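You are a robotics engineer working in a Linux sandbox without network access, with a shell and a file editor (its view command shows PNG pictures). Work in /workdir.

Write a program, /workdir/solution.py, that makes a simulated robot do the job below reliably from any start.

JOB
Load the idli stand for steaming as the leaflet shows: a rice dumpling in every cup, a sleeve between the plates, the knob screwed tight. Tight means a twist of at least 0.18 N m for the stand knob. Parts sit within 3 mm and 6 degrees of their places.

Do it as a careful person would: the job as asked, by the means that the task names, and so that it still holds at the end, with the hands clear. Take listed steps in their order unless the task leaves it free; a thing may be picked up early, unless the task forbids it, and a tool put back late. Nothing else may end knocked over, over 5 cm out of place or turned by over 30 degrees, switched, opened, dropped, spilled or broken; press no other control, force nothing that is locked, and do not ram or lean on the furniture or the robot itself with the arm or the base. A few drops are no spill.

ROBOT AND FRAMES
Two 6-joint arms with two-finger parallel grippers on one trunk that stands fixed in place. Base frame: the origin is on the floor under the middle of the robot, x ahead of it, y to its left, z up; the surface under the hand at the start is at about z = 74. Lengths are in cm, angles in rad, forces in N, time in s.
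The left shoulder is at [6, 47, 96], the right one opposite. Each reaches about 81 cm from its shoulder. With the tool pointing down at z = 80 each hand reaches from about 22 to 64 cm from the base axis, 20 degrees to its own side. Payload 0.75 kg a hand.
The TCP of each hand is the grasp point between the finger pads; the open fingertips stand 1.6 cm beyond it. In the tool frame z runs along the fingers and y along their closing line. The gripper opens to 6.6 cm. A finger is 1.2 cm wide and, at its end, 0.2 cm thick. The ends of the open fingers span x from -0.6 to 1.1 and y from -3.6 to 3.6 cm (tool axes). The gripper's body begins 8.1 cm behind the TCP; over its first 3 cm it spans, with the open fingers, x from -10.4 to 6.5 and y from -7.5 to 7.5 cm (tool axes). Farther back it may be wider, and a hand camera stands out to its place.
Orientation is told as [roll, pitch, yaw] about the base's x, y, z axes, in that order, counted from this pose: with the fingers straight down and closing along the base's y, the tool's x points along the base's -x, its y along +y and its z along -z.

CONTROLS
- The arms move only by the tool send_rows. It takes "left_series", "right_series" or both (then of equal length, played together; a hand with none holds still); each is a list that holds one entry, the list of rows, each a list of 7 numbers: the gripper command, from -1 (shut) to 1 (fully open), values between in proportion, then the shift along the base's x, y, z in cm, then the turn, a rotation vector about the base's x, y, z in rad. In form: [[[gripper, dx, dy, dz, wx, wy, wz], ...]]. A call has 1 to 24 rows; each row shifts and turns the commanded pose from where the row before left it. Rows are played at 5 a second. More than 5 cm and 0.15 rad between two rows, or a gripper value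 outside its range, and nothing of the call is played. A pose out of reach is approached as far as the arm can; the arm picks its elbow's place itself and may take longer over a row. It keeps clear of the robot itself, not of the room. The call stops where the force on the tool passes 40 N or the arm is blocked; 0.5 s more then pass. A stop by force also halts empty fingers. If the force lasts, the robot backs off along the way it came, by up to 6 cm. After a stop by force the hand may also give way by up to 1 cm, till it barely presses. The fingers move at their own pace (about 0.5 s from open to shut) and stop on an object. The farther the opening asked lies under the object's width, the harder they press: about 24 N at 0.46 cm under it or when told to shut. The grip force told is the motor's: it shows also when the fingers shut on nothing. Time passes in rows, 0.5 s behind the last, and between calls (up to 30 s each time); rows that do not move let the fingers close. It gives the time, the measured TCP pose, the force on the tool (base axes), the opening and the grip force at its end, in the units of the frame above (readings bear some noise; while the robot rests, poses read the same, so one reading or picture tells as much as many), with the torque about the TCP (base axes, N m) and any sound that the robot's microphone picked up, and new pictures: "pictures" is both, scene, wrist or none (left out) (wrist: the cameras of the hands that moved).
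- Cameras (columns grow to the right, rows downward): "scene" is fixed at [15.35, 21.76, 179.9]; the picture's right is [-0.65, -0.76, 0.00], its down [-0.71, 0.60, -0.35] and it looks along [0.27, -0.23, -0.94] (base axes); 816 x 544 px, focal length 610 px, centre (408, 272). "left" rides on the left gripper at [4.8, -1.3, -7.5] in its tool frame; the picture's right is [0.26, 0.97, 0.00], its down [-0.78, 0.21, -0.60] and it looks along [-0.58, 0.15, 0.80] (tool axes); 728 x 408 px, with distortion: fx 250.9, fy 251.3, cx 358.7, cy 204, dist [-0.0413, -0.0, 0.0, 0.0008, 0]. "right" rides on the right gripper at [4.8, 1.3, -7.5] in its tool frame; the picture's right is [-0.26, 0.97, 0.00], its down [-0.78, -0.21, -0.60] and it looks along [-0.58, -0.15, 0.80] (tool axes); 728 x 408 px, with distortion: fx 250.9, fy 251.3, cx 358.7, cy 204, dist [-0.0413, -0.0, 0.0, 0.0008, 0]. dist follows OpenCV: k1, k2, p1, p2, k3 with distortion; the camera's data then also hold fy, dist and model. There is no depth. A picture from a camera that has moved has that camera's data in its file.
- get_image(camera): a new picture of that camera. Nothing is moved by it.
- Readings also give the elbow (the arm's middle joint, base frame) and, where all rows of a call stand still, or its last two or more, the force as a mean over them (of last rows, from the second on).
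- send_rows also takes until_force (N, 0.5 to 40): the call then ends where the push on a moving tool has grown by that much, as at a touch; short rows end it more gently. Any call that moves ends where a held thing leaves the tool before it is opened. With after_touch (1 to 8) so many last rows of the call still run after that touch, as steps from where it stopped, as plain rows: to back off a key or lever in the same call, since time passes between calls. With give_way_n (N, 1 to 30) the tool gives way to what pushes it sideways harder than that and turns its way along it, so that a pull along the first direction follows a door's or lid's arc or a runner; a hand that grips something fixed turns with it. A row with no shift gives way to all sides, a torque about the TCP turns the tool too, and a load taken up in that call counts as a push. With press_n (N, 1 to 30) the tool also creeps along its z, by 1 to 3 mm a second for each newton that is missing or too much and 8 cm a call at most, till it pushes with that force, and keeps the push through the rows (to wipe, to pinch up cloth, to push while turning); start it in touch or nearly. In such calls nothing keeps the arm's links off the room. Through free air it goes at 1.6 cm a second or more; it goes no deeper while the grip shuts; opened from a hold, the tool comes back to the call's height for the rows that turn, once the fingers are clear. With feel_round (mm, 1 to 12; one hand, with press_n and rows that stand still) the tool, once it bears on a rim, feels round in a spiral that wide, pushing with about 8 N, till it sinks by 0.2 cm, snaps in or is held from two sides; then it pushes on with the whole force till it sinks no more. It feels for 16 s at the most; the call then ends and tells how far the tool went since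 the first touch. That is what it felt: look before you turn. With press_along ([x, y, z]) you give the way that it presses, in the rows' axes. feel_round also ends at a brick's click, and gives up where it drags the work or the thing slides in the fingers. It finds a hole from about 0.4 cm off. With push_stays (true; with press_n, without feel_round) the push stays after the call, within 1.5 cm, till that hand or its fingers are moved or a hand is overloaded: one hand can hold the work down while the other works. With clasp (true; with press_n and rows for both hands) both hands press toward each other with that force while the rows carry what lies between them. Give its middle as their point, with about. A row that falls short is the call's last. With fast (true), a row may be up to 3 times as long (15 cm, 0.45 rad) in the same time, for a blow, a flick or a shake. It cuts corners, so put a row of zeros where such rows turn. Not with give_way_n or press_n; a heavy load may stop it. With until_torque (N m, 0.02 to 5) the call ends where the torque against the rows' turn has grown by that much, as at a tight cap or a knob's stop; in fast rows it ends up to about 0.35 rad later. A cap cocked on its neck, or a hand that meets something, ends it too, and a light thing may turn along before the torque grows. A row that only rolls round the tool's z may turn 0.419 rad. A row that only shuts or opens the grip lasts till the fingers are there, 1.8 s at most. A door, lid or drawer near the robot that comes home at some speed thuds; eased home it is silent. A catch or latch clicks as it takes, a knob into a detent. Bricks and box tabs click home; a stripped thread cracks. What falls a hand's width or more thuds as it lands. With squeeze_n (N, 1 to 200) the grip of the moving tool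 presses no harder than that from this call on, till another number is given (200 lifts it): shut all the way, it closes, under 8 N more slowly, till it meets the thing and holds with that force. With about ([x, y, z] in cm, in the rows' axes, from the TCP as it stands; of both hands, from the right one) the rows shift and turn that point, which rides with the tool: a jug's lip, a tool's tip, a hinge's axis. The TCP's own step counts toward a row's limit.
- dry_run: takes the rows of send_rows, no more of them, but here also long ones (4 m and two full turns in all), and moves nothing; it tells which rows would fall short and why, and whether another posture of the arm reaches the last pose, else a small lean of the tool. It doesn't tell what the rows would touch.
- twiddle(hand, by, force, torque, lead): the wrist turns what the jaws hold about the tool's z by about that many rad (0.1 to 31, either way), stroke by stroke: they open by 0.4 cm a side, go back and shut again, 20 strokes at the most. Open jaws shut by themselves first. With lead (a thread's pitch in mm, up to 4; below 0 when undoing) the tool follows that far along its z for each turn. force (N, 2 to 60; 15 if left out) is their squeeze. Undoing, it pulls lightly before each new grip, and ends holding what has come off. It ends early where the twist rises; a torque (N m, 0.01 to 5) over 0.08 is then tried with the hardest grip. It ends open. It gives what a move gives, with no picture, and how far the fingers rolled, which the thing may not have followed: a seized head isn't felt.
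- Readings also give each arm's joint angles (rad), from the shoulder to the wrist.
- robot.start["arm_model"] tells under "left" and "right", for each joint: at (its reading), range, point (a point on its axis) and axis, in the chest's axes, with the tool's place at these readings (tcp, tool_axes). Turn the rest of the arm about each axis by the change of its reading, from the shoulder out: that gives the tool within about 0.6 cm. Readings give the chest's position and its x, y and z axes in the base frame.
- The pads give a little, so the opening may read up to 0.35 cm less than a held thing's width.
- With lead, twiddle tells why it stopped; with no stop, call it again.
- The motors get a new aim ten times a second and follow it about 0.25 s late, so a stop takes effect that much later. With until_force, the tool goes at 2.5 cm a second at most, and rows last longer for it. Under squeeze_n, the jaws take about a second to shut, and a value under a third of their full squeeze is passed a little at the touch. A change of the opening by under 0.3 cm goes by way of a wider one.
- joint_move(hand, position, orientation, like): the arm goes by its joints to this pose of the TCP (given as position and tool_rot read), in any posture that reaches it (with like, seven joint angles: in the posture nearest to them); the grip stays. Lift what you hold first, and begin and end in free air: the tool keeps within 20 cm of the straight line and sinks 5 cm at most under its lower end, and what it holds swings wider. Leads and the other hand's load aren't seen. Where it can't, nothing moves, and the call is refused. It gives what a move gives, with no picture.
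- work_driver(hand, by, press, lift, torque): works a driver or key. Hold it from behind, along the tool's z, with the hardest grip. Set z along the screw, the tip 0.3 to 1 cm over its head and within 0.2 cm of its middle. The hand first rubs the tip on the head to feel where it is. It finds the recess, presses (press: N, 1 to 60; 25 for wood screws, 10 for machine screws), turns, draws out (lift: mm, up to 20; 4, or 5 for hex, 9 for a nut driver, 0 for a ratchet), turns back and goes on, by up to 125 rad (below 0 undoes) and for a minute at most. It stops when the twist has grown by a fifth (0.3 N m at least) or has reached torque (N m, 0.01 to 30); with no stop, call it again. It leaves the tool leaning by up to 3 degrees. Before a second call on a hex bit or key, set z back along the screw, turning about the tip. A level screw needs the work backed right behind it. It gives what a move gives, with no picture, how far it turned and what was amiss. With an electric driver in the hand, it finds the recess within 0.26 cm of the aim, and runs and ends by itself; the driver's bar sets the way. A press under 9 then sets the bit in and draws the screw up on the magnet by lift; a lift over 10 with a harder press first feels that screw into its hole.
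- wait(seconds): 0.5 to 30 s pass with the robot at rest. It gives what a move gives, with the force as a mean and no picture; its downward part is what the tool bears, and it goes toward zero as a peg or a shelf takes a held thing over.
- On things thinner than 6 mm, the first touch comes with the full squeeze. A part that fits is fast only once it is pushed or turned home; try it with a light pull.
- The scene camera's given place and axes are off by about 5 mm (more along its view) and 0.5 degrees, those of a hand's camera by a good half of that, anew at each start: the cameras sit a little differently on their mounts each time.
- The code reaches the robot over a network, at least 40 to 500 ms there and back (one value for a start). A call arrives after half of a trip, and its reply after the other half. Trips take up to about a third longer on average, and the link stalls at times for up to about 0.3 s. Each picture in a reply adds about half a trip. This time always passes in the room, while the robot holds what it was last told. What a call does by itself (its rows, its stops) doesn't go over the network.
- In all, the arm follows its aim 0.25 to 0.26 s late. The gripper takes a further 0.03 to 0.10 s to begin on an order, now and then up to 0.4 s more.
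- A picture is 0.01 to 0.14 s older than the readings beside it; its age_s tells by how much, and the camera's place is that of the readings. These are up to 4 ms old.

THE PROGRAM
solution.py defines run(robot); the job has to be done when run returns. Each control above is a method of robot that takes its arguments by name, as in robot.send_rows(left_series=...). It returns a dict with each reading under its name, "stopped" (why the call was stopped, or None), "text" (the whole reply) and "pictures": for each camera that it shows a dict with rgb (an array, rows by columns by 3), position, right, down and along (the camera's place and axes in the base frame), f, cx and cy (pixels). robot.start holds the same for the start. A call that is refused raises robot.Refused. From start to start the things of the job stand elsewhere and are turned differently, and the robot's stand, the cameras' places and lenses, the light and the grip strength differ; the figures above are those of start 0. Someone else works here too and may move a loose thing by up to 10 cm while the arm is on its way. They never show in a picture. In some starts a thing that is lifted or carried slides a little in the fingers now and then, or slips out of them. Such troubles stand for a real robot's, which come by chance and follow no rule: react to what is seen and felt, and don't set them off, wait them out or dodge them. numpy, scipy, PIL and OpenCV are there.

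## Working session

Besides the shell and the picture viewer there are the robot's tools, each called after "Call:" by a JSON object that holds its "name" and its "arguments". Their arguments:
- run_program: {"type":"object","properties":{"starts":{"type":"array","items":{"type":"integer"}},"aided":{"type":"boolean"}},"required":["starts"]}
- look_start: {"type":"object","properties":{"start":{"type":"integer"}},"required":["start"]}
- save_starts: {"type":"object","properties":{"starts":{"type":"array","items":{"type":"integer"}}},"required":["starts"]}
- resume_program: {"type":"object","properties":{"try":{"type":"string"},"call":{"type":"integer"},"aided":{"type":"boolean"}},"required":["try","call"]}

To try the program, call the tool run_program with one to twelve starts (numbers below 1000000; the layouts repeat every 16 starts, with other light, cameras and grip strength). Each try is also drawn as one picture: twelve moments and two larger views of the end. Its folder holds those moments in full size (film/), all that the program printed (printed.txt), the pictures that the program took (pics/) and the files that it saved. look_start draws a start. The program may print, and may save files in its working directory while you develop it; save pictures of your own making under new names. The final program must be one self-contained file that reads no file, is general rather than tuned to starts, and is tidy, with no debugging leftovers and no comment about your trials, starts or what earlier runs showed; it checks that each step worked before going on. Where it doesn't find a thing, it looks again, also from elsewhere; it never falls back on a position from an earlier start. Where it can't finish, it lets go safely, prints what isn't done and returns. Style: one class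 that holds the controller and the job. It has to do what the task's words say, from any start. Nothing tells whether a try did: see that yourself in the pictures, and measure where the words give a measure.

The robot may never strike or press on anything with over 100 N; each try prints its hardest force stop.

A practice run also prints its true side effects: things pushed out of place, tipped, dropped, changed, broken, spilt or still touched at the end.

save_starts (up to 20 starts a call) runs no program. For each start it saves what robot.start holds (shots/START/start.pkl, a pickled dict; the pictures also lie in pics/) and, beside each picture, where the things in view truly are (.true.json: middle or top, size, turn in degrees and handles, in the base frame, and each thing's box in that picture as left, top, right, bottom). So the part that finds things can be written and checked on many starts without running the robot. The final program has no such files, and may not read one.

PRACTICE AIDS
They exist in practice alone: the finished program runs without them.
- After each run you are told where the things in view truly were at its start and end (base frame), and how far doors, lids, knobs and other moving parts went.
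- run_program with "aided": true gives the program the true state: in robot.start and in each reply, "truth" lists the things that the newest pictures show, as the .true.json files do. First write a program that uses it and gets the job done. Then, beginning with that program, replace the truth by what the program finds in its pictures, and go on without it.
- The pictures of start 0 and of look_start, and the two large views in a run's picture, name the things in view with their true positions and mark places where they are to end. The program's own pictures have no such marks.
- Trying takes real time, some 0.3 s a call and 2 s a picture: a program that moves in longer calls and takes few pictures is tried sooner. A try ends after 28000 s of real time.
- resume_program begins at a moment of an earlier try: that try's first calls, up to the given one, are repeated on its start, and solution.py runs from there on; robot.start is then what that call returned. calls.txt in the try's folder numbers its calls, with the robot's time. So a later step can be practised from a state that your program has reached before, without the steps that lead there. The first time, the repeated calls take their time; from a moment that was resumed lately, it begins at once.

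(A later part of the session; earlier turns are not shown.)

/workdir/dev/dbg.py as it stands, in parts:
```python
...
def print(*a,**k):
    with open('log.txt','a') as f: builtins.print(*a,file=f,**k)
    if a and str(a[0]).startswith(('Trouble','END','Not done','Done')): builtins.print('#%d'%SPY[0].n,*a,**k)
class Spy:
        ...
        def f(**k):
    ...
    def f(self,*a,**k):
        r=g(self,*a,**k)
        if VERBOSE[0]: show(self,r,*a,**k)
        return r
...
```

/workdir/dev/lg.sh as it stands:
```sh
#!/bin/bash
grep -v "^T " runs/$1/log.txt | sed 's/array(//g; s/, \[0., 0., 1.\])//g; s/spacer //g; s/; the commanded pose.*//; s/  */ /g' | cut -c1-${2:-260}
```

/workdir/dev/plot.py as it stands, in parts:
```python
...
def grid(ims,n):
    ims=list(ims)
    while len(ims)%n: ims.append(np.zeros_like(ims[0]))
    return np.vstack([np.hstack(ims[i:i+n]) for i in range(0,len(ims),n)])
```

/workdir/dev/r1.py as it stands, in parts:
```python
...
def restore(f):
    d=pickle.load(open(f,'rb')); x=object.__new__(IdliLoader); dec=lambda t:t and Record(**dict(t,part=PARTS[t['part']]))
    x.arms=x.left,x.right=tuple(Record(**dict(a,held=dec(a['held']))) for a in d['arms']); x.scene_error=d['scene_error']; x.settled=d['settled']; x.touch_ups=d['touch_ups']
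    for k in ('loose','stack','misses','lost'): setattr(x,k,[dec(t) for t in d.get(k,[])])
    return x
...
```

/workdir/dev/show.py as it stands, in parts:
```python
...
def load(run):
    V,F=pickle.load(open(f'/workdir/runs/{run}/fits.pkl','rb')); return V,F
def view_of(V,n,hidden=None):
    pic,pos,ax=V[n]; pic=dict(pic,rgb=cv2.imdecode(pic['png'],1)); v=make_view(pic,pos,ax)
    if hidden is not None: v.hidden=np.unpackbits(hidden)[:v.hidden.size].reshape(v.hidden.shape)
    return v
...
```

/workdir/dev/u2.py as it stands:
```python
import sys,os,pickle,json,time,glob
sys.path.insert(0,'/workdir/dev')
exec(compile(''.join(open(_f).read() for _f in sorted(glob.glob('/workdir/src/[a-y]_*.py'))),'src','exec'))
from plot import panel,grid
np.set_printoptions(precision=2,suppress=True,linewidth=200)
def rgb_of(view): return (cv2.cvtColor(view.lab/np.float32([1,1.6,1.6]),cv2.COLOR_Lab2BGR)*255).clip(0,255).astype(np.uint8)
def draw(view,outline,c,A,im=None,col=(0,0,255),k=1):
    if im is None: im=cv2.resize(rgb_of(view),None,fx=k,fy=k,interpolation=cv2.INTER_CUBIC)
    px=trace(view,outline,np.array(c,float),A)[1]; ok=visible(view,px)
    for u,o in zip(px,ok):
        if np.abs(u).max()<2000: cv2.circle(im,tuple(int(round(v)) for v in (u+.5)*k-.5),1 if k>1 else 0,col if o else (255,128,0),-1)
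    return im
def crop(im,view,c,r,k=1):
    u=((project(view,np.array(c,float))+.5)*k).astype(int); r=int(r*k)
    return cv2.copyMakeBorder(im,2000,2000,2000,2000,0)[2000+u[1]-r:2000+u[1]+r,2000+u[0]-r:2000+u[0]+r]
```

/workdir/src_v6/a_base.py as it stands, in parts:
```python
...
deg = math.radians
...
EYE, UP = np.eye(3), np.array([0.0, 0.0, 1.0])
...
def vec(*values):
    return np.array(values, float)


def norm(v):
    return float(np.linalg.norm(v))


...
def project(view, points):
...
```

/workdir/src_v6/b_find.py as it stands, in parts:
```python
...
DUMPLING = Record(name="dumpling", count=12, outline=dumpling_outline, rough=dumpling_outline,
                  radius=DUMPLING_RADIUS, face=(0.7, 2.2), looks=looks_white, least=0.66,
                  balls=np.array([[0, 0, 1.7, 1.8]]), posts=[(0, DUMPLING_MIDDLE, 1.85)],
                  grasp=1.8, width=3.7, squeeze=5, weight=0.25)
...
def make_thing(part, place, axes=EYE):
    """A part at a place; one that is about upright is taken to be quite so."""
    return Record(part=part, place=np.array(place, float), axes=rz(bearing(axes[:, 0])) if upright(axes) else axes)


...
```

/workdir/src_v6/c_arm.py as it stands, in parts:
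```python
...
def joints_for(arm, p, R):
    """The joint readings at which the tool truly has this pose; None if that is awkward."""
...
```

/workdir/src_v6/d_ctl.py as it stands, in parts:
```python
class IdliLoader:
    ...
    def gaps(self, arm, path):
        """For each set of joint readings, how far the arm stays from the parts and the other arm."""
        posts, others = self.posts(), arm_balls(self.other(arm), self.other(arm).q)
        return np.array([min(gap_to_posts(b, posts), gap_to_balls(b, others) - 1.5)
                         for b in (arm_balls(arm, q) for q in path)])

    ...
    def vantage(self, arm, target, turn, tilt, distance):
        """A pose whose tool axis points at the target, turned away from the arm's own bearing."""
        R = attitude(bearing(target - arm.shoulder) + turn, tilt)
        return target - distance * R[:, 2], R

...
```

```bash
cd /workdir && dev/lg.sh 027_start48 200 | sed -n 1,110p
```

```text
SLOW False
== #28 t=70 bring_stand
 #31 stand [52.33 3.45 74. ] ('d', [0.25, -0.04, -0.33], 'q 0.85 seen 0.43', [0.1, -0.0, 0.0])
 took t=88.2 stand [52.58 3.41 73.67] yaw -83 tilt 48 w 0.75 [(44.2, 3.7, 84.4, 20.0, 0)]
 #56 plate [31. -2. 75.8] None
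 #56 stand [31. -2. 74.] ('d', [-0.1, 0.08, -0.25], 'q 0.85 seen 1.00', [0.1, -0.2, -0.0])
== #56 t=119 add_plate
 #60 plate [48.18 43.07 74.63] ('d', [-0.12, -0.47, 0.31], 'q 0.78 seen 0.76', [0.1, -0.1, 44.9])
 took t=137.6 plate [48.06 42.61 74.94] yaw -67 tilt 40 w 2.0 [(48.5, 42.5, 79.2, 90.0, 1)]
 #68 plate [31.24 -2.02 92.97] ('d', [-0.05, 0.08, 0.05], 'q 0.85 seen 0.47', [0.0, -0.1, 15.9])
 #71 plate [31. -1.91 92.08] ('d', [-0.3, 0.04, -0.34], 'q 0.65 seen 0.88', [-0.1, -0.4, 16.8])
 #71 rod [30.9 -1.92 90.3 ] ('d', [-0.04, 0.09, 0.0], 'q 0.61 seen 0.00', [0.0, 0.0, 0.0])
 #74 plate [31. -1.91 92.08] ('d', [-0.11, 0.32, -0.3], 'q 0.54 seen 0.85', [-0.4, -0.3, 14.6])
 #74 rod [30.9 -1.92 90.3 ] ('d', [0.1, 0.0, 0.0], 'q 0.56 seen 0.00', [0.0, 0.0, 0.0])
 PUSH #82 plate 0.6:[-0.05 0.03 0.05][[0., 0.])] -1.0:[ 0.05 0.02 -0.02][] -1.8:[-0.03 0. -0.01] -4.4:[-0.08 0.06 -0.03] -6.9:[-0.06 0.11 -0.02] -9.5:[-0.12 0.1 -0.07] -12.0:[-0.03 0.09 -0.03] -14.6:[
 PUSHED True
 #88 plate [30.9 -1.92 75.8 ] ('d', [0.23, 0.16, -0.26], 'q 0.61 seen 1.00', [0.0, 0.2, 15.5])
 #88 plate [30.9 -1.92 75.8 ] ('d', [0.23, 0.16, -0.26], 'q 0.61 seen 1.00', [0.0, 0.2, 15.5])
 #88 plate [30.9 -1.92 75.8 ] ('d', [0.23, 0.16, -0.26], 'q 0.61 seen 1.00', [0.0, 0.2, 15.5])
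 #88 dumpling [29.93 2.57 75.79] None
 #88 dumpling [35.46 -0.56 75.79] None
 #88 dumpling [26.79 -2.96 75.79] None
 #88 dumpling [32.33 -6.1 75.79] None
== #88 t=191 add_dumpling
 #91 dumpling [ 57.49 -33.7 74.89] ('d', [-0.23, -0.07, 0.26], 'q 0.97 seen 1.00', [-0.0, 0.0, -0.0])
 #96 send_rows stopped in row 4 (right hand): the held thing left the tool
 SLIP 208.3 [21.43, 24.48, 101.31] [58.0, -33.39, 80.6]
Trouble: the right arm was stopped.
== #96 t=208 recover
 #106 plate [31.13 -1.76 75.8 ] ('d', [-0.1, -0.06, -0.23], 'q 0.60 seen 0.96', [0.4, -0.2, 16.9])
 #106 plate [31.13 -1.76 75.8 ] ('d', [-0.01, 0.03, -0.28], 'q 0.62 seen 0.96', [-0.0, 0.0, 15.7])
 #106 dumpling [29.9 2.6 75.77] None
 #106 dumpling [35.45 -0.52 75.77] None
 #106 dumpling [26.78 -2.96 75.77] None
 #106 dumpling [32.34 -6.07 75.77] None
== #106 t=226 add_dumpling
 #109 dumpling [ 57.51 -33.81 74.72] ('d', [-0.33, -0.17, 0.4], 'q 0.98 seen 1.00', [-0.0, 0.0, 0.0])
 took t=241.1 dumpling [ 57.18 -33.98 75.12] yaw 14 tilt 12 w 3.64 [(51.4, -34.1, 76.6, -94.0, 0)]
 #116 dumpling [29.88 2.67 79.88] ('d', [0.02, -0.01, -0.06], 'q 0.77 seen 0.68', [0.2, 0.0, -40.0])
 #116 plate [31.12 -1.74 75.8 ] ('d', [-0.08, -0.17, -0.36], 'q 0.72 seen 0.51', [0.1, 0.1, 16.7])
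 #116 plate [31.12 -1.74 75.8 ] ('d', [-0.04, -0.31, -0.42], 'q 0.73 seen 0.51', [0.2, -0.1, 15.5])
 #119 dumpling [29.83 2.25 76.17] ('d', [0.03, -0.04, -0.07], 'q 0.74 seen 0.68', [0.1, -0.2, -39.9])
 #119 plate [31.07 -2.05 75.8 ] ('d', [-0.05, 0.13, -0.27], 'q 0.71 seen 0.52', [0.0, -0.5, 16.5])
 #119 plate [31.07 -2.05 75.8 ] ('d', [-0.05, 0.13, -0.27], 'q 0.70 seen 0.52', [0.0, -0.5, 16.5])
 #122 dumpling [29.87 2.28 75.63] ('d', [0.04, -0.05, 0.08], 'q 0.60 seen 1.00', [-0.0, -0.0, 0.0])
 #124 plate [31.07 -2.05 75.8 ] ('d', [-0.06, 0.22, -0.2], 'q 0.65 seen 0.87', [0.4, -0.1, 16.8])
 #124 plate [31.07 -2.05 75.8 ] ('d', [-0.07, 0.22, -0.2], 'q 0.64 seen 0.87', [0.4, -0.1, 16.8])
 #124 dumpling [35.32 -0.53 75.85] None
 #124 dumpling [29.71 2.48 75.85] ('d', [0.15, -0.18, 0.04], 'q 0.81 seen 1.00', [0.0, 0.0, 0.0])
 #124 dumpling [32.31 -6.14 75.85] None
 #124 dumpling [26.7 -3.13 75.85] None
== #124 t=264 add_dumpling
 #127 dumpling [ 56.55 -27.33 74.88] ('d', [-0.21, -0.09, 0.23], 'q 0.98 seen 1.00', [-0.0, 0.0, -0.0])
 took t=278.0 dumpling [ 56.34 -27.42 75.11] yaw 21 tilt 12 w 3.53 [(50.1, -21.4, 76.6, 166.0, 0), (50.5, -27.8, 76.6, -144.0, 0), (51.4, -34.1, 76.6, -94.0, 0), (56.6, -21.0, 76.6, -174.0, 0)]
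 #134 dumpling [35.24 -0.62 79.2 ] ('d', [0.03, 0.01, -0.1], 'q 0.87 seen 0.72', [0.4, 0.2, 126.7])
 #134 plate [31.01 -1.83 75.8 ] ('d', [0.13, -0.08, -0.19], 'q 0.71 seen 0.38', [-0.0, 0.2, 16.4])
 #134 plate [31.01 -1.83 75.8 ] ('d', [0.13, -0.08, -0.19], 'q 0.70 seen 0.38', [-0.0, 0.2, 16.4])
 #138 dumpling [35.51 -0.58 76.15] ('d', [-0.0, -0.01, -0.0], 'q 0.84 seen 0.72', [0.0, -0.2, 126.6])
 #138 plate [31.14 -1.91 75.8 ] ('d', [0.03, -0.01, -0.2], 'q 0.74 seen 0.36', [-0.2, 0.1, 16.5])
 #138 plate [31.14 -1.91 75.8 ] ('d', [0.03, -0.01, -0.2], 'q 0.74 seen 0.36', [-0.2, 0.1, 16.5])
 #141 dumpling [35.45 -0.63 75.86] ('d', [0.02, 0.07, 0.02], 'q 0.98 seen 1.00', [-0.0, -0.0, 0.0])
== #141 t=296 add_dumpling
 #144 dumpling [ 56.19 -20.92 74.88] ('d', [-0.17, -0.14, 0.2], 'q 0.97 seen 1.00', [-0.0, 0.0, -0.0])
 took t=315.6 dumpling [ 56.02 -21.06 75.08] yaw 27 tilt 12 w 3.66 [(50.1, -21.4, 76.6, 166.0, 0), (50.5, -27.8, 76.6, -144.0, 0), (55.6, -14.7, 76.6, 136.0, 0), (56.5, -21.0, 79.0, -174.0, 1)]
 #151 send_rows stopped in row 1 (right hand): the held thing left the tool
 SLIP 317.4 [21.4, 24.43, 101.31] [56.25, -20.57, 80.77]
Trouble: the right arm was stopped.
== #151 t=317 recover
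 #161 plate [31.14 -1.91 75.8 ] ('d', [-0.1, 0.09, -0.24], 'q 0.72 seen 0.75', [0.3, -0.2, 16.6])
 #161 plate [31.14 -1.91 75.8 ] ('d', [-0.13, 0.07, -0.21], 'q 0.70 seen 0.74', [0.3, -0.2, 16.7])
 #161 dumpling [35.36 -0.54 75.81] ('d', [0.11, 0.05, 0.04], 'q 0.66 seen 1.00', [0.0, 0.0, 0.0])
 #161 dumpling [29.76 2.49 75.81] ('d', [0.12, -0.18, 0.03], 'q 0.78 seen 1.00', [0.0, -0.0, 0.0])
 #161 dumpling [32.32 -6.13 75.81] None
 #161 dumpling [26.73 -3.1 75.81] None
== #161 t=335 add_dumpling
 #164 dumpling [ 56.19 -21.08 74.85] ('d', [-0.19, -0.11, 0.21], 'q 0.97 seen 1.00', [-0.0, 0.0, -0.0])
 took t=350.1 dumpling [ 56. -21.19 75.07] yaw 27 tilt 12 w 3.59 [(50.1, -21.4, 76.6, 166.0, 0), (50.5, -27.8, 76.6, -144.0, 0), (55.6, -14.7, 76.6, 136.0, 0), (56.4, -21.0, 79.0, -172.0, 0)]
 #170 dumpling [32.34 -6.05 79.85] ('d', [0.05, -0.01, -0.14], 'q 0.89 seen 0.70', [0.2, -0.4, 30.0])
 #170 plate [31.04 -1.82 75.8 ] ('d', [0.03, -0.2, -0.17], 'q 0.69 seen 0.35', [0.1, -0.2, 16.5])
 #170 plate [31.04 -1.82 75.8 ] ('d', [0.02, -0.04, -0.27], 'q 0.58 seen 0.36', [-0.2, -0.1, 17.6])
 #172 dumpling [32.38 -6.39 76.38] ('d', [-0.03, -0.02, 0.03], 'q 0.82 seen 0.72', [-0.3, -0.1, 29.3])
 #172 plate [31.07 -2.02 75.8 ] ('d', [-0.0, -0.02, -0.19], 'q 0.69 seen 0.35', [-0.0, -0.2, 16.5])
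 #172 plate [31.07 -2.02 75.8 ] ('d', [-0.0, -0.02, -0.19], 'q 0.69 seen 0.35', [-0.0, -0.2, 16.5])
 #175 dumpling [32.35 -6.34 75.88] ('d', [0.0, -0.03, 0.09], 'q 0.85 seen 1.00', [-0.0, 0.0, 0.0])
== #175 t=363 add_dumpling
 #178 dumpling [ 55.23 -14.57 74.9 ] ('d', [-0.13, -0.17, 0.18], 'q 0.98 seen 1.00', [-0.0, 0.0, -0.0])
 took t=376.7 dumpling [ 55.11 -14.74 75.07] yaw 33 tilt 12 w 3.51 [(49.1, -15.0, 76.6, 116.0, 0), (50.1, -21.4, 76.6, 166.0, 0), (55.6, -14.7, 78.9, 136.0, 1)]
 #184 dumpling [26.83 -3.26 79.49] ('d', [0.09, 0.04, -0.17], 'q 0.83 seen 0.72', [0.1, -0.2, 31.2])
 #184 plate [31.07 -2.02 75.8 ] ('d', [0.05, 0.17, -0.23], 'q 0.61 seen 0.43', [-0.4, -0.2, 17.6])
 #184 plate [31.07 -2.02 75.8 ] ('d', [0.05, 0.17, -0.23], 'q 0.61 seen 0.43', [-0.4, -0.2, 17.6])
 #189 dumpling [26.86 -3.28 76.01] None
 #189 dumpling [26.71 -3.61 76.04] None
 #189 dumpling [27.02 -2.95 76.04] None
 #189 plate [31.12 -1.85 75.8 ] ('d', [-0.03, -0.17, -0.2], 'q 0.70 seen 0.40', [0.1, -0.1, 16.5])
 #189 plate [31.12 -1.85 75.8 ] ('d', [0.06, 0.0, -0.31], 'q 0.45 seen 0.40', [0.3, 0.0, 17.5])
 #192 dumpling [26.83 -3.21 75.82] ('d', [-0.05, -0.05, 0.12], 'q 0.81 seen 1.00', [0.0, 0.0, 0.0])
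 #194 plate [31.12 -1.85 75.8 ] ('d', [0.02, 0.12, -0.34], 'q 0.80 seen 0.67', [-0.1, -0.2, 16.8])
 #194 plate [31.12 -1.85 75.8 ] ('d', [-0.07, 0.05, -0.26], 'q 0.76 seen 0.66', [0.3, -0.2, 16.9])
 #194 dumpling [35.45 -0.43 75.71] ('d', [0.1, 0.02, 0.05], 'q 0.65 seen 1.00', [0.0, 0.0, 0.0])
 #194 dumpling [29.84 2.58 75.71] ('d', [0.08, -0.24, 0.06], 'q 0.82 seen 1.00', [0.0, -0.0, 0.0])
 #194 dumpling [32.44 -6.04 75.71] ('d', [0.01, -0.14, 0.05], 'q 0.68 seen 1.00', [0.0, -0.0, 0.0])
 #194 dumpling [26.83 -3.03 75.71] ('d', [-0.11, -0.12, 0.11], 'q 0.85 seen 1.00', [0.0, -0.0, 0.0])
== #194 t=399 centre_dumpling
 #197 dumpling [29.97 2.38 76.05] None
Trouble: the dumpling is not where it was.
== #197 t=404 recover
 #206 plate [31.14 -1.73 75.8 ] ('d', [-0.02, -0.02, -0.26], 'q 0.79 seen 0.67', [-0.1, -0.2, 16.5])
 #206 plate [31.14 -1.73 75.8 ] ('d', [-0.11, -0.09, -0.2], 'q 0.76 seen 0.66', [0.3, -0.3, 16.9])
 #206 dumpling [35.43 -0.47 75.79] ('d', [0.06, -0.01, 0.04], 'q 0.60 seen 1.00', [0.0, -0.0, 0.0])
 #206 dumpling [29.83 2.57 75.79] ('d', [0.06, -0.24, 0.04], 'q 0.81 seen 1.00', [0.0, -0.0, 0.0])
```

```bash
cd /workdir && python3 dev/show.py 027_start48 197,194,122,189 1 && sed -n 12,60p dev/show.py; for r in 026_start39 026_start45 026_start47 027_start63; do echo $r; grep "^T " runs/$r/log.txt | tail -1 | cut -c1-600; done
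```

```text
    fs=[f for f in F if f[0]==n]; v=view_of(V,n); im=cv2.resize(rgb_of(v),None,fx=k,fy=k,interpolation=cv2.INTER_CUBIC); im=(255*(im/255.)**.8).astype(np.uint8); c=None
    for _,name,guess,f,hid,extra in fs:
        v=view_of(V,n,hid)
        ol=(lambda eye:flanks(ROD_RADIUS,extra-ROD_TOP+.3,-.1,40,eye)) if name=='rod' else PARTS[name].outline
        if f: draw(v,ol,f[0],f[1],im,k=k)
        else: draw(v,ol,guess,EYE,im,col=(0,255,0),k=k)
        c=(f[0] if f else guess)+(0 if name=='rod' else 1)*UP
    if r and c is not None: im=crop(im,v,c,r,k).copy()
    cv2.putText(im,str(n),(4,18),0,.6,(0,255,255),2); return im
if __name__=='__main__':
    V,F=load(sys.argv[1]); ns=[int(a) for a in sys.argv[2].split(',')]; k=float(sys.argv[3]) if len(sys.argv)>3 else 1; r=int(sys.argv[4]) if len(sys.argv)>4 else None
    ims=[overlay(V,F,n,k,r) for n in ns]; h=max(i.shape[0] for i in ims); w=max(i.shape[1] for i in ims)
    ims=[cv2.copyMakeBorder(i,0,h-i.shape[0],0,w-i.shape[1],0) for i in ims]
    cv2.imwrite('/workdir/dev/a.png',grid(ims,max(1,min(len(ims),1650//w))))
026_start39
T [('stand', 31.3, -1.9, 82.2, -135.0, 0), ('plate', 31.3, -1.9, 77.4, 59.0, 0), ('dumpl', 35.6, -0.7, 87.7, 60.0, 0), ('dumpl', 30.1, 2.6, 87.7, 168.0, 0), ('dumpl', 28.9, -5.7, 82.7, 162.0, 0), ('plate', 31.3, -1.8, 82.4, 105.0, 0), ('dumpl', 27.0, -2.9, 87.7, -148.0, 0), ('plate', 31.2, -1.9, 87.4, 59.0, 0), ('dumpl', 32.3, -6.4, 87.8, 110.0, 44), ('knob', 31.3, -1.9, 90.6, 101.0, 0)]
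026_start45
T [('stand', 31.7, -1.4, 82.2, -100.0, 0), ('plate', 31.6, -1.4, 77.4, 60.0, 0), ('dumpl', 32.9, -5.6, 87.8, 26.0, 99), ('dumpl', 30.3, 3.0, 87.7, 169.0, 0), ('dumpl', 27.3, -2.5, 87.7, -73.0, 0), ('sleev', 31.7, -1.4, 84.9, -146.0, 0), ('plate', 31.6, -1.3, 82.4, 105.0, 0), ('dumpl', 35.4, -3.4, 82.7, -174.0, 0), ('dumpl', 33.9, 2.7, 82.7, 180.0, 0), ('dumpl', 29.4, -5.1, 82.7, -117.0, 0), ('dumpl', 27.8, 1.0, 82.7, -44.0, 0), ('plate', 31.6, -1.3, 87.4, 61.0, 0), ('dumpl', 36.0, -0.2, 77.7, -118.0, 0), ('dumpl', 32.8, -5.7, 77.7, -98.0, 0), ('knob', 31.7, -1.4, 90.6, 88.0, 0)]
026_start47
T []
027_start63
T [('stand', 30.7, -2.8, 82.2, -99.0, 0), ('plate', 30.7, -2.8, 77.4, 60.0, 0), ('dumpl', 26.3, -3.9, 87.7, 74.0, 0), ('dumpl', 32.0, -7.0, 87.7, 172.0, 0), ('dumpl', 29.5, 1.7, 87.7, 167.0, 0), ('dumpl', 34.8, -1.5, 87.6, -152.0, 0), ('sleev', 30.7, -2.7, 84.9, 120.0, 0), ('plate', 30.7, -2.8, 82.4, 107.0, 0), ('dumpl', 28.6, -6.7, 82.7, 137.0, 0), ('dumpl', 26.6, -0.6, 82.7, 148.0, 0), ('dumpl', 32.6, 1.0, 82.8, -116.0, 65), ('dumpl', 34.5, -4.8, 82.8, -22.0, 45), ('plate', 30.7, -2.8, 87.4, 61.0, 0), ('knob', 30.7, -2.8, 90.6, 91.0, 0)]
```

View /workdir/dev/a.png

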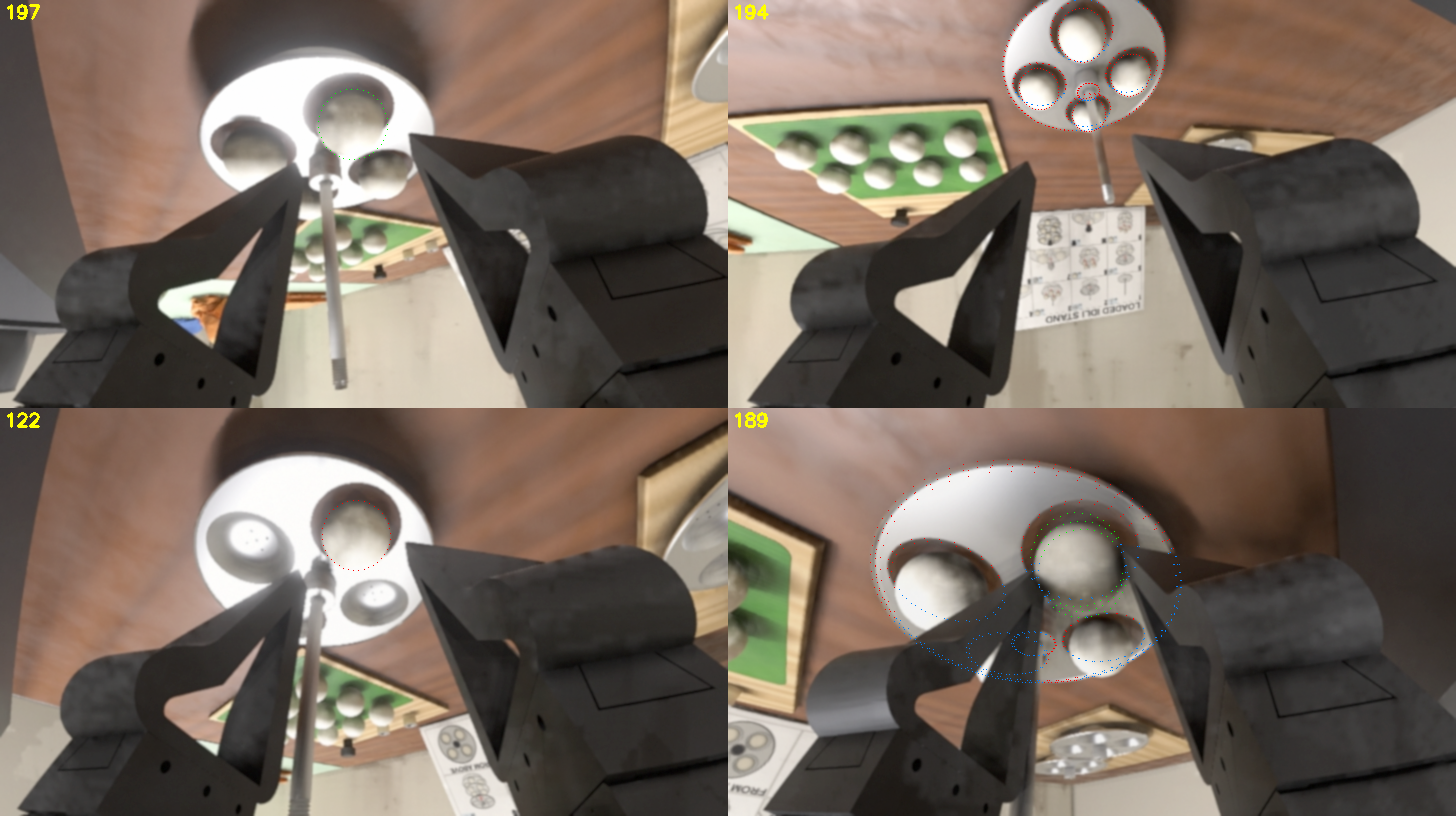

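```bash
cd /workdir && python3 - <<'E'
import json,glob
T=json.load(open(sorted(glob.glob('shots/0/pics/*scene*.true.json'))[0])); T=T if isinstance(T,list) else T.get('things',T)
print([t for t in T if 'dumpl' in t['name']][0]); print([t for t in T if 'sleeve' in t['name']][0])
E
ls runs/027_start63/pics | head -8; ls runs/027_start63/pics | wc -l; dev/lg.sh 027_start63 230 | sed -n '/#253/,/== #3[2-9]/p' | grep -v " plate " | head -60
```

```text
{'name': 'rice dumpling', 'centre': [42.7, -15.4, 76.6], 'size': [3.7, 3.7, 3.3], 'yaw': 96.0, 'tilt': 0, 'foot_top_z': [74.9, 78.2], 'box': [457, 238, 477, 258]}
{'name': 'spacer sleeve', 'centre': [63.8, -14.6, 75.8], 'size': [2.2, 2.2, 1.8], 'yaw': 96.0, 'tilt': 0, 'foot_top_z': [74.9, 76.7], 'box': [384, 169, 396, 183]}
000_left.json
000_left.png
000_right.json
000_right.png
000_scene.json
000_scene.png
003_scene.json
003_scene.png
234
 #253 send_rows stopped in row 9 (right hand): the held thing left the tool
 SLIP 437.0 [21.32, 24.51, 101.22] [51.98, -30.53, 93.67]
Trouble: the right arm was stopped.
== #253 t=437 recover
 #263 dumpling [32.54 1.87 80.77] None
 #263 dumpling [26.44 0.07 80.77] None
 #263 dumpling [34.34 -4.24 80.77] None
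 #263 dumpling [28.23 -6.04 80.77] None
== #263 t=451 add_dumpling
 #266 dumpling [ 50.92 -23.77 74.86] ('d', [-0.14, -0.06, 0.22], 'q 0.96 seen 1.00', [-0.0, -0.0, 0.0])
 took t=463.3 dumpling [ 50.78 -23.83 75.08] yaw 57 tilt 12 w 3.6 [(44.5, -18.0, 76.6, 143.0, 0), (44.6, -24.4, 76.6, -167.0, 0), (45.3, -30.8, 76.6, -117.0, 0), (51.0, -17.9, 76.6, 163.0, 0), (51.0, -24.4, 79.2, -146.0, 0), (50.8
 #272 send_rows stopped in row 10 (right hand): the held thing left the tool
 SLIP 465.9 [21.32, 24.49, 101.26] [49.18, -22.06, 92.58]
Trouble: the right arm was stopped.
== #272 t=466 recover
 #282 dumpling [32.56 1.84 80.79] None
 #282 dumpling [26.45 0.06 80.79] None
 #282 dumpling [34.35 -4.26 80.79] None
 #282 dumpling [28.24 -6.05 80.79] ('d', [-0.36, -0.63, -0.02], 'q 0.53 seen 1.00', [0.0, -0.0, 0.0])
== #282 t=479 add_dumpling
 #285 dumpling [ 53.04 -25.03 74.78] ('d', [-0.17, 0.17, 0.33], 'q 0.95 seen 1.00', [0.0, -0.0, 0.0])
 took t=494.9 dumpling [ 52.87 -24.86 75.1 ] yaw 40 tilt 12 w 3.61 [(44.6, -24.4, 76.6, -167.0, 0), (51.0, -17.9, 76.6, 163.0, 0), (53.0, -25.6, 79.6, -128.0, 64), (50.8, -29.4, 76.7, -106.0, 44), (55.0, -20.9, 74.4, -87.0, 0)]
 #294 dumpling [32.61 1.76 84.91] ('d', [-0.14, -0.26, 0.03], 'q 0.78 seen 0.72', [0.5, 0.0, 10.9])
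 #296 dumpling [32.56 1.82 81.22] ('d', [-0.01, 0.01, 0.01], 'q 0.78 seen 0.72', [0.3, 0.1, 11.8])
 #299 dumpling [32.56 1.8 80.73] ('d', [0.11, 0.11, 0.06], 'q 0.81 seen 1.00', [0.0, 0.0, 0.0])
== #299 t=506 add_dumpling
 #302 dumpling [ 50.83 -17.34 74.85] ('d', [-0.22, 0.0, 0.16], 'q 0.99 seen 1.00', [-0.0, -0.0, -0.0])
 took t=520.6 dumpling [ 50.61 -17.34 75.02] yaw 33 tilt 12 w 3.57 [(43.8, -11.6, 76.6, 93.0, 0), (44.5, -18.0, 76.6, 143.0, 0), (50.3, -11.6, 76.6, 113.0, 0), (51.1, -17.8, 79.8, 164.0, 0), (55.0, -20.9, 74.4, -87.0, 0)]
 #312 dumpling [26.2 -0.02 84.47] ('d', [-0.02, 0.0, -0.01], 'q 0.74 seen 0.68', [0.3, -0.5, -17.0])
 #317 dumpling [26.32 0.08 80.88] None
 #317 dumpling [25.97 -0.03 80.91] ('d', [0.04, 0.01, 0.05], 'q 0.81 seen 0.65', [-4.1, 8.8, -16.7])
 #320 dumpling [26.42 0.02 80.66] ('d', [-0.08, 0.04, 0.15], 'q 0.94 seen 1.00', [-0.0, -0.0, 0.0])
== #320 t=537 add_dumpling
```

View /workdir/start0/pics/000_scene.png

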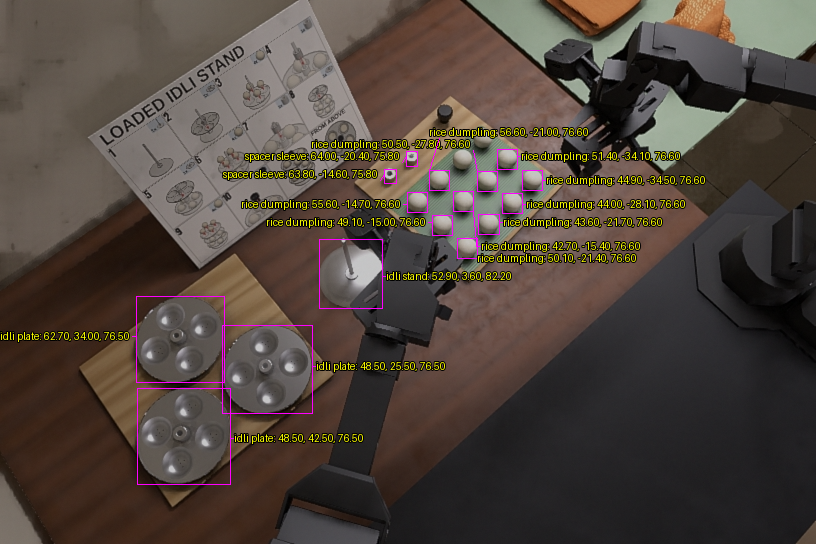

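```bash
cd /workdir && dev/lg.sh 027_start63 230 | sed -n '/== #320/,/== #4[0-9]/p' | grep -v " plate " | head -24; cat > dev/zoom.py <<'E'
import sys; sys.path.insert(0,'/workdir/dev')
from show import *
def zoom(V,F,n,size=300,which=0):
    fs=[f for f in F if f[0]==n and f[1]=='dumpling']; v=view_of(V,n); f=fs[which]; c=(f[3][0] if f[3] else f[2])+1.58*UP
    px=project(v,c); r=v.focal[0]/norm(c-v.position)*3.0; k=size/2/r
    M=np.array([[k,0,size/2-k*px[0]],[0,k,size/2-k*px[1]]]); im=cv2.warpAffine(rgb_of(v),M,(size,size),flags=cv2.INTER_CUBIC)
    cv2.putText(im,str(n),(4,18),0,.6,(0,255,255),2); return im
if __name__=='__main__':
    ims=[]
    for a in sys.argv[1:]:
        run,ns=a.split(':'); V,F=load(run); ims+=[zoom(V,F,int(n)) for n in ns.split(',')]
    cv2.imwrite('/workdir/dev/a.png',grid(ims,5))
E
grep -n "took.*dumpling" runs/026_start39/log.txt runs/026_start45/log.txt | grep -E ", [1-9][0-9]\)" | cut -c1-250; grep -A3 "^== .*add_dumpling" runs/026_start45/log.txt | grep -v "^T" | cut -c1-100 | tail -22
```

```text
== #320 t=537 add_dumpling
 #323 dumpling [ 50.73 -28.84 74.92] ('d', [-0.15, 0.08, 0.26], 'q 0.91 seen 1.00', [-0.0, -0.0, 0.0])
 took t=549.1 dumpling [ 50.58 -28.76 75.18] yaw 22 tilt 12 w 3.49 [(44.6, -24.4, 76.6, -167.0, 0), (45.3, -30.8, 76.6, -117.0, 0), (50.6, -29.3, 79.4, -108.0, 46)]
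 #329 dumpling [34.34 -4.3 85.22] ('d', [0.08, -0.32, 0.11], 'q 0.75 seen 0.68', [0.3, 0.3, 84.4])
 #334 dumpling [34.35 -4.44 81.51] ('d', [-0.02, 0.01, 0.01], 'q 0.74 seen 0.68', [0.2, 0.2, 84.6])
 #337 dumpling [34.46 -4.37 80.87] ('d', [-0.13, 0.15, 0.07], 'q 0.98 seen 1.00', [0.0, 0.0, 0.0])
== #337 t=563 add_dumpling
 #340 dumpling [ 50.12 -10.97 74.87] ('d', [-0.26, -0.03, 0.09], 'q 0.95 seen 1.00', [-0.0, 0.0, -0.0])
 took t=575.9 dumpling [ 49.86 -11. 74.96] yaw 39 tilt 12 w 3.52 [(43.8, -11.6, 76.6, 93.0, 0), (44.5, -18.0, 76.6, 143.0, 0), (50.3, -11.5, 79.0, 114.0, 0)]
 #347 dumpling [28.32 -6.11 84.66] ('d', [0.06, 0.1, -0.01], 'q 0.85 seen 0.65', [-0.6, 0.1, 22.5])
 #352 dumpling [28.35 -6.14 81.52] ('d', [-0.02, -0.02, 0.02], 'q 0.86 seen 0.68', [-0.5, -0.4, 22.7])
 #355 dumpling [28.27 -6.18 80.84] ('d', [0.09, 0.1, 0.04], 'q 0.89 seen 1.00', [-0.0, 0.0, 0.0])
 #357 dumpling [32.58 1.86 80.79] ('d', [0.28, 0.13, 0.03], 'q 0.84 seen 1.00', [0.0, 0.0, -0.0])
 #357 dumpling [34.39 -4.25 80.79] ('d', [0.16, 0.11, 0.05], 'q 0.63 seen 1.00', [-0.0, -0.0, 0.0])
 #357 dumpling [26.48 0.05 80.79] ('d', [-0.05, 0.04, 0.02], 'q 0.85 seen 1.00', [-0.0, -0.0, 0.0])
 #357 dumpling [28.29 -6.05 80.79] ('d', [0.03, 0.07, 0.04], 'q 0.85 seen 1.00', [-0.0, -0.0, 0.0])
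== #357 t=592 centre_dumpling
 #360 dumpling [32.89 2. 81.05] ('d', [-0.22, -0.15, -0.17], 'q 0.87 seen 1.00', [0.0, -0.0, 0.0])
 #372 dumpling [32.51 1.81 80.79] ('d', [0.2, 0.16, 0.0], 'q 0.80 seen 1.00', [0.0, 0.0, -0.0])
 #372 dumpling [34.37 -4.27 80.79] ('d', [0.15, 0.07, 0.05], 'q 0.62 seen 1.00', [0.0, -0.0, 0.0])
 #372 dumpling [26.42 -0.04 80.79] ('d', [-0.08, 0.02, 0.05], 'q 0.94 seen 1.00', [-0.0, -0.0, 0.0])
 #372 dumpling [28.28 -6.13 80.79] ('d', [0.04, 0.07, 0.04], 'q 0.87 seen 1.00', [-0.0, -0.0, 0.0])
== #372 t=614 centre_dumpling
 #375 dumpling [32.72 1.97 81.05] ('d', [-0.18, -0.14, -0.27], 'q 0.85 seen 1.00', [0.0, -0.0, -0.0])
runs/026_start39/log.txt:298:   took t=858.2 dumpling [ 30.78 -21.35  74.2 ] yaw -44 tilt 12 w 3.55 [(31.2, -21.2, 78.9, 8.0, 44)]
   searched #875 t=1462 [53.  18.5 74.9] True [] missing [0, 0, 1, 0, 0]
   searched #882 t=1477 [66.  31.  74.9] True [] missing [0, 0, 1, 0, 0]
--
== #911 t=1534 add_dumpling
   searched #920 t=1551 [66.  18.5 74.9] True [] missing [0, 0, 1, 0, 0]
   searched #927 t=1564 [66.  31.  74.9] True [] missing [0, 0, 1, 0, 0]
   searched #934 t=1577 [53.  18.5 74.9] True [] missing [0, 0, 1, 0, 0]
--
== #986 t=1681 add_dumpling
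   searched #995 t=1698 [66.  18.5 74.9] True [] missing [0, 0, 1, 0, 0]
   searched #1002 t=1711 [66.  31.  74.9] True [] missing [0, 0, 1, 0, 0]
   searched #1009 t=1724 [53.  18.5 74.9] True [] missing [0, 0, 1, 0, 0]
--
== #1048 t=1803 add_dumpling
   searched #1057 t=1818 [66.  18.5 74.9] True [] missing [0, 0, 1, 0, 0]
   searched #1064 t=1831 [66.  31.  74.9] True [] missing [0, 0, 1, 0, 0]
   searched #1071 t=1844 [53.  18.5 74.9] True [] missing [0, 0, 1, 0, 0]
--
== #1100 t=1900 add_dumpling
   searched #1109 t=1918 [66.  18.5 74.9] True [] missing [0, 0, 1, 0, 0]
   searched #1116 t=1931 [66.  31.  74.9] True [] missing [0, 0, 1, 0, 0]
   searched #1123 t=1944 [53.  18.5 74.9] True [] missing [0, 0, 1, 0, 0]
```

```bash
cd /workdir && sed -n 294,303p runs/026_start39/log.txt | cut -c1-120; grep -n -A25 "SLIP" runs/026_start45/log.txt | grep dumpl | grep -v "^.*T \[" | cut -c1-120 | head -12; python3 dev/zoom.py 027_start63:285,294,296,299,360,323,329,334,337,357,302,340,347,352,355
```

```text
    #497 knob [30.98 -2.06 89.43] None
T [('stand', 31.4, -2.0, 82.2, -134.0, 0), ('plate', 31.4, -2.1, 77.4, 60.0, 0), ('dumpl', 35.7, -0.7, 87.7, 61.0, 0), (
== #497 t=845 add_dumpling
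    #500 dumpling [ 30.72 -21.11  74.82] ('d', [0.06, -0.24, -0.62], 'q 0.78 seen 1.00', [-0.0, 0.0, -0.0])
   took t=858.2 dumpling [ 30.78 -21.35  74.2 ] yaw -44 tilt 12 w 3.55 [(31.2, -21.2, 78.9, 8.0, 44)]
    #507 dumpling [32.28 -6.29 90.07] ('d', [0.08, 0.05, -0.12], 'q 0.68 seen 0.68', [-0.1, -0.9, 110.3])
    #507 plate [30.98 -2.06 85.8 ] ('d', [0.02, -0.03, -0.06], 'q 0.71 seen 0.33', [-0.0, -0.1, 15.1])
    #507 plate [30.98 -2.06 85.8 ] ('d', [0.02, -0.03, -0.06], 'q 0.70 seen 0.33', [-0.0, -0.1, 15.1])
    #514 plate [31.   -2.09 85.8 ] ('d', [-0.03, 0.04, 0.03], 'q 0.77 seen 0.64', [0.2, -0.0, 15.3])
    #514 plate [31.   -2.09 85.8 ] ('d', [-0.03, 0.04, 0.03], 'q 0.77 seen 0.64', [0.3, -0.0, 15.3])
220-    #414 dumpling [29.41  2.75 86.04] ('d', [-0.14, 0.2, -0.0], 'q 0.81 seen 1.00', [-0.0, -0.0, 0.0])
221-    #414 dumpling [34.99 -0.31 86.04] None
222-    #414 dumpling [26.35 -2.84 86.04] None
223-    #414 dumpling [31.94 -5.89 86.04] None
227-== #421 t=743 add_dumpling
228-    #424 dumpling [ 43.35 -31.6   74.95] ('d', [0.0, 0.12, 0.1], 'q 0.95 seen 1.00', [-0.0, -0.0, 0.0])
229-   took t=756.1 dumpling [ 43.36 -31.48  75.05] yaw -53 tilt 12 w 3.59 [(44.2, -24.9, 76.6, -171.0, 0), (44.3, -31.3
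230-    #431 dumpling [34.91 -0.32 89.99] ('d', [-0.0, 0.03, -0.08], 'q 0.93 seen 0.70', [0.2, -0.4, 110.9])
233-    #438 dumpling [34.97 -0.33 86.01] ('d', [0.03, 0.19, 0.08], 'q 0.81 seen 1.00', [-0.0, -0.0, 0.0])
235-== #438 t=772 add_dumpling
236-    #441 dumpling [ 43.29 -25.15  74.89] ('d', [-0.05, 0.08, 0.14], 'q 0.95 seen 1.00', [-0.0, -0.0, 0.0])
237-   took t=785.9 dumpling [ 43.24 -25.07  75.03] yaw -45 tilt 12 w 3.55 [(44.4, -24.7, 79.5, -172.0, 0)]
```

View /workdir/dev/a.png

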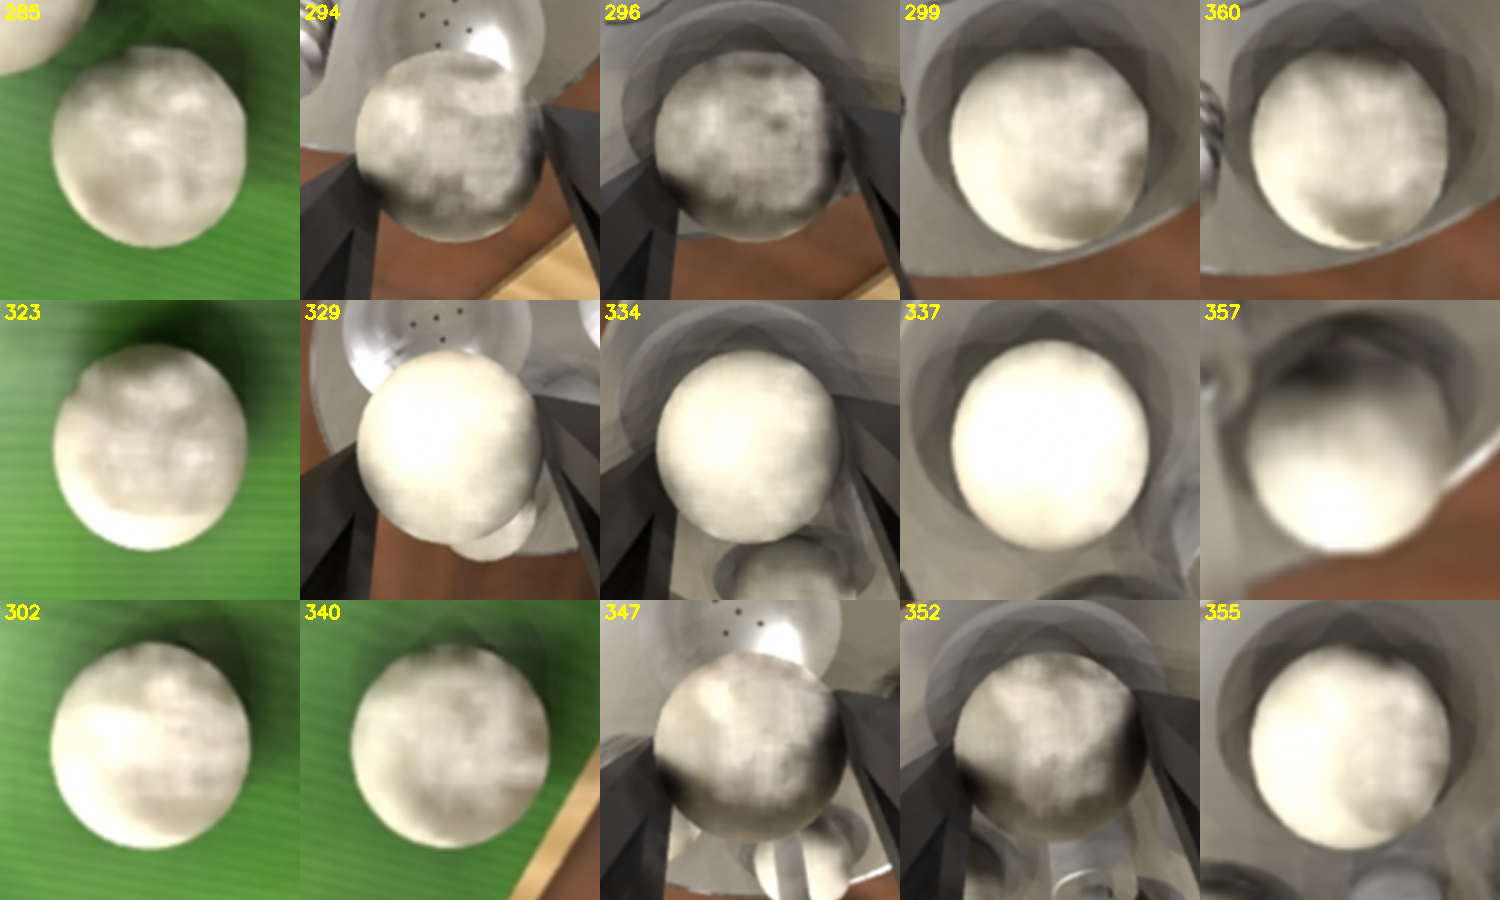

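```bash
cd /workdir && cat > dev/r4.py <<'E'
import sys,time; sys.path.insert(0,'/workdir/dev')
from r1 import *
f=sorted(glob.glob('runs/027_start62/state_*.pkl'),key=lambda f:int(f.split('_')[-1][:-4]))
x=restore(f[12]); print(f[12],len(x.stack))
arm=x.right
for spot in (vec(30,-22,74),vec(30,-28,74),vec(33,-22,74),vec(30,-34,74)):
  x.loose.append(make_thing(DUMPLING,spot))
  for tilt in (15,25,35,42):
    row=[]
    for turn in range(-165,166,15):
        p,R=x.vantage(arm,spot+1.6*UP,deg(turn),deg(tilt),5.0); q=joints_for(arm,p,R)
        row.append('%4d'%turn if q is not None and x.gaps(arm,[q])[0]>0.5 else '   .' if q is not None else '   x')
    print(spot[:2],tilt,*row)
  x.loose.pop()
E
python3 dev/r4.py
```

```text
runs/027_start62/state_299.pkl 11
[ 30. -22.] 15    x -150 -135 -120 -105  -90  -75  -60  -45  -30  -15    0   15   30   45   60   75   90  105  120  135  150  165
[ 30. -22.] 25    x -150 -135 -120 -105  -90  -75  -60  -45  -30    x    x    x   30   45   60   75   90  105  120  135  150  165
[ 30. -22.] 35    x    .    .    . -105  -90    .    .    .    .    .    x   15   30   45   60   75   90  105  120  135  150  165
[ 30. -22.] 42    x    .    .    . -105  -90    .    .    .    .    x    x   15   30   45   60   75   90  105  120  135  150  165
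[ 30. -28.] 15    x -150 -135 -120 -105  -90  -75  -60  -45  -30  -15    0   15   30   45   60   75   90  105  120  135  150  165
[ 30. -28.] 25    x -150 -135 -120 -105  -90  -75  -60  -45  -30    x    x    x   30   45   60   75   90  105  120  135  150  165
[ 30. -28.] 35    x -150 -135 -120 -105  -90  -75    .    .    .    .    x   15   30   45   60   75   90  105  120  135  150  165
[ 30. -28.] 42    x    x -135 -120 -105  -90    .    .    .    x    x    x    x   30   45   60   75   90  105  120  135  150    x
[ 33. -22.] 15    x -150 -135 -120 -105  -90  -75  -60  -45  -30  -15    0   15   30   45   60   75   90  105  120  135  150  165
[ 33. -22.] 25    x -150 -135 -120 -105  -90  -75  -60  -45  -30    x    x    x   30   45   60   75   90  105  120  135  150  165
[ 33. -22.] 35    x -150    .    .    .  -90  -75  -60  -45  -30  -15    x   15   30   45   60   75   90  105  120  135  150  165
[ 33. -22.] 42    x -150    .    .    .  -90  -75  -60    .    .    x    x   15   30   45   60   75   90  105  120  135  150  165
[ 30. -34.] 15    x -150 -135 -120 -105  -90  -75  -60  -45  -30  -15    0   15   30   45   60   75   90  105  120  135  150  165
[ 30. -34.] 25    x -150 -135 -120 -105  -90  -75  -60  -45  -30    x    x    x   30   45   60   75   90  105  120  135  150  165
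[ 30. -34.] 35    x    x -135 -120 -105  -90  -75    .    .    .    x    x    .   30   45   60   75   90  105  120  135  150    x
[ 30. -34.] 42    x    x -135 -120 -105  -90  -75    .    .    x    x    x    x   30   45   60   75   90  105  120  135  150    x
```

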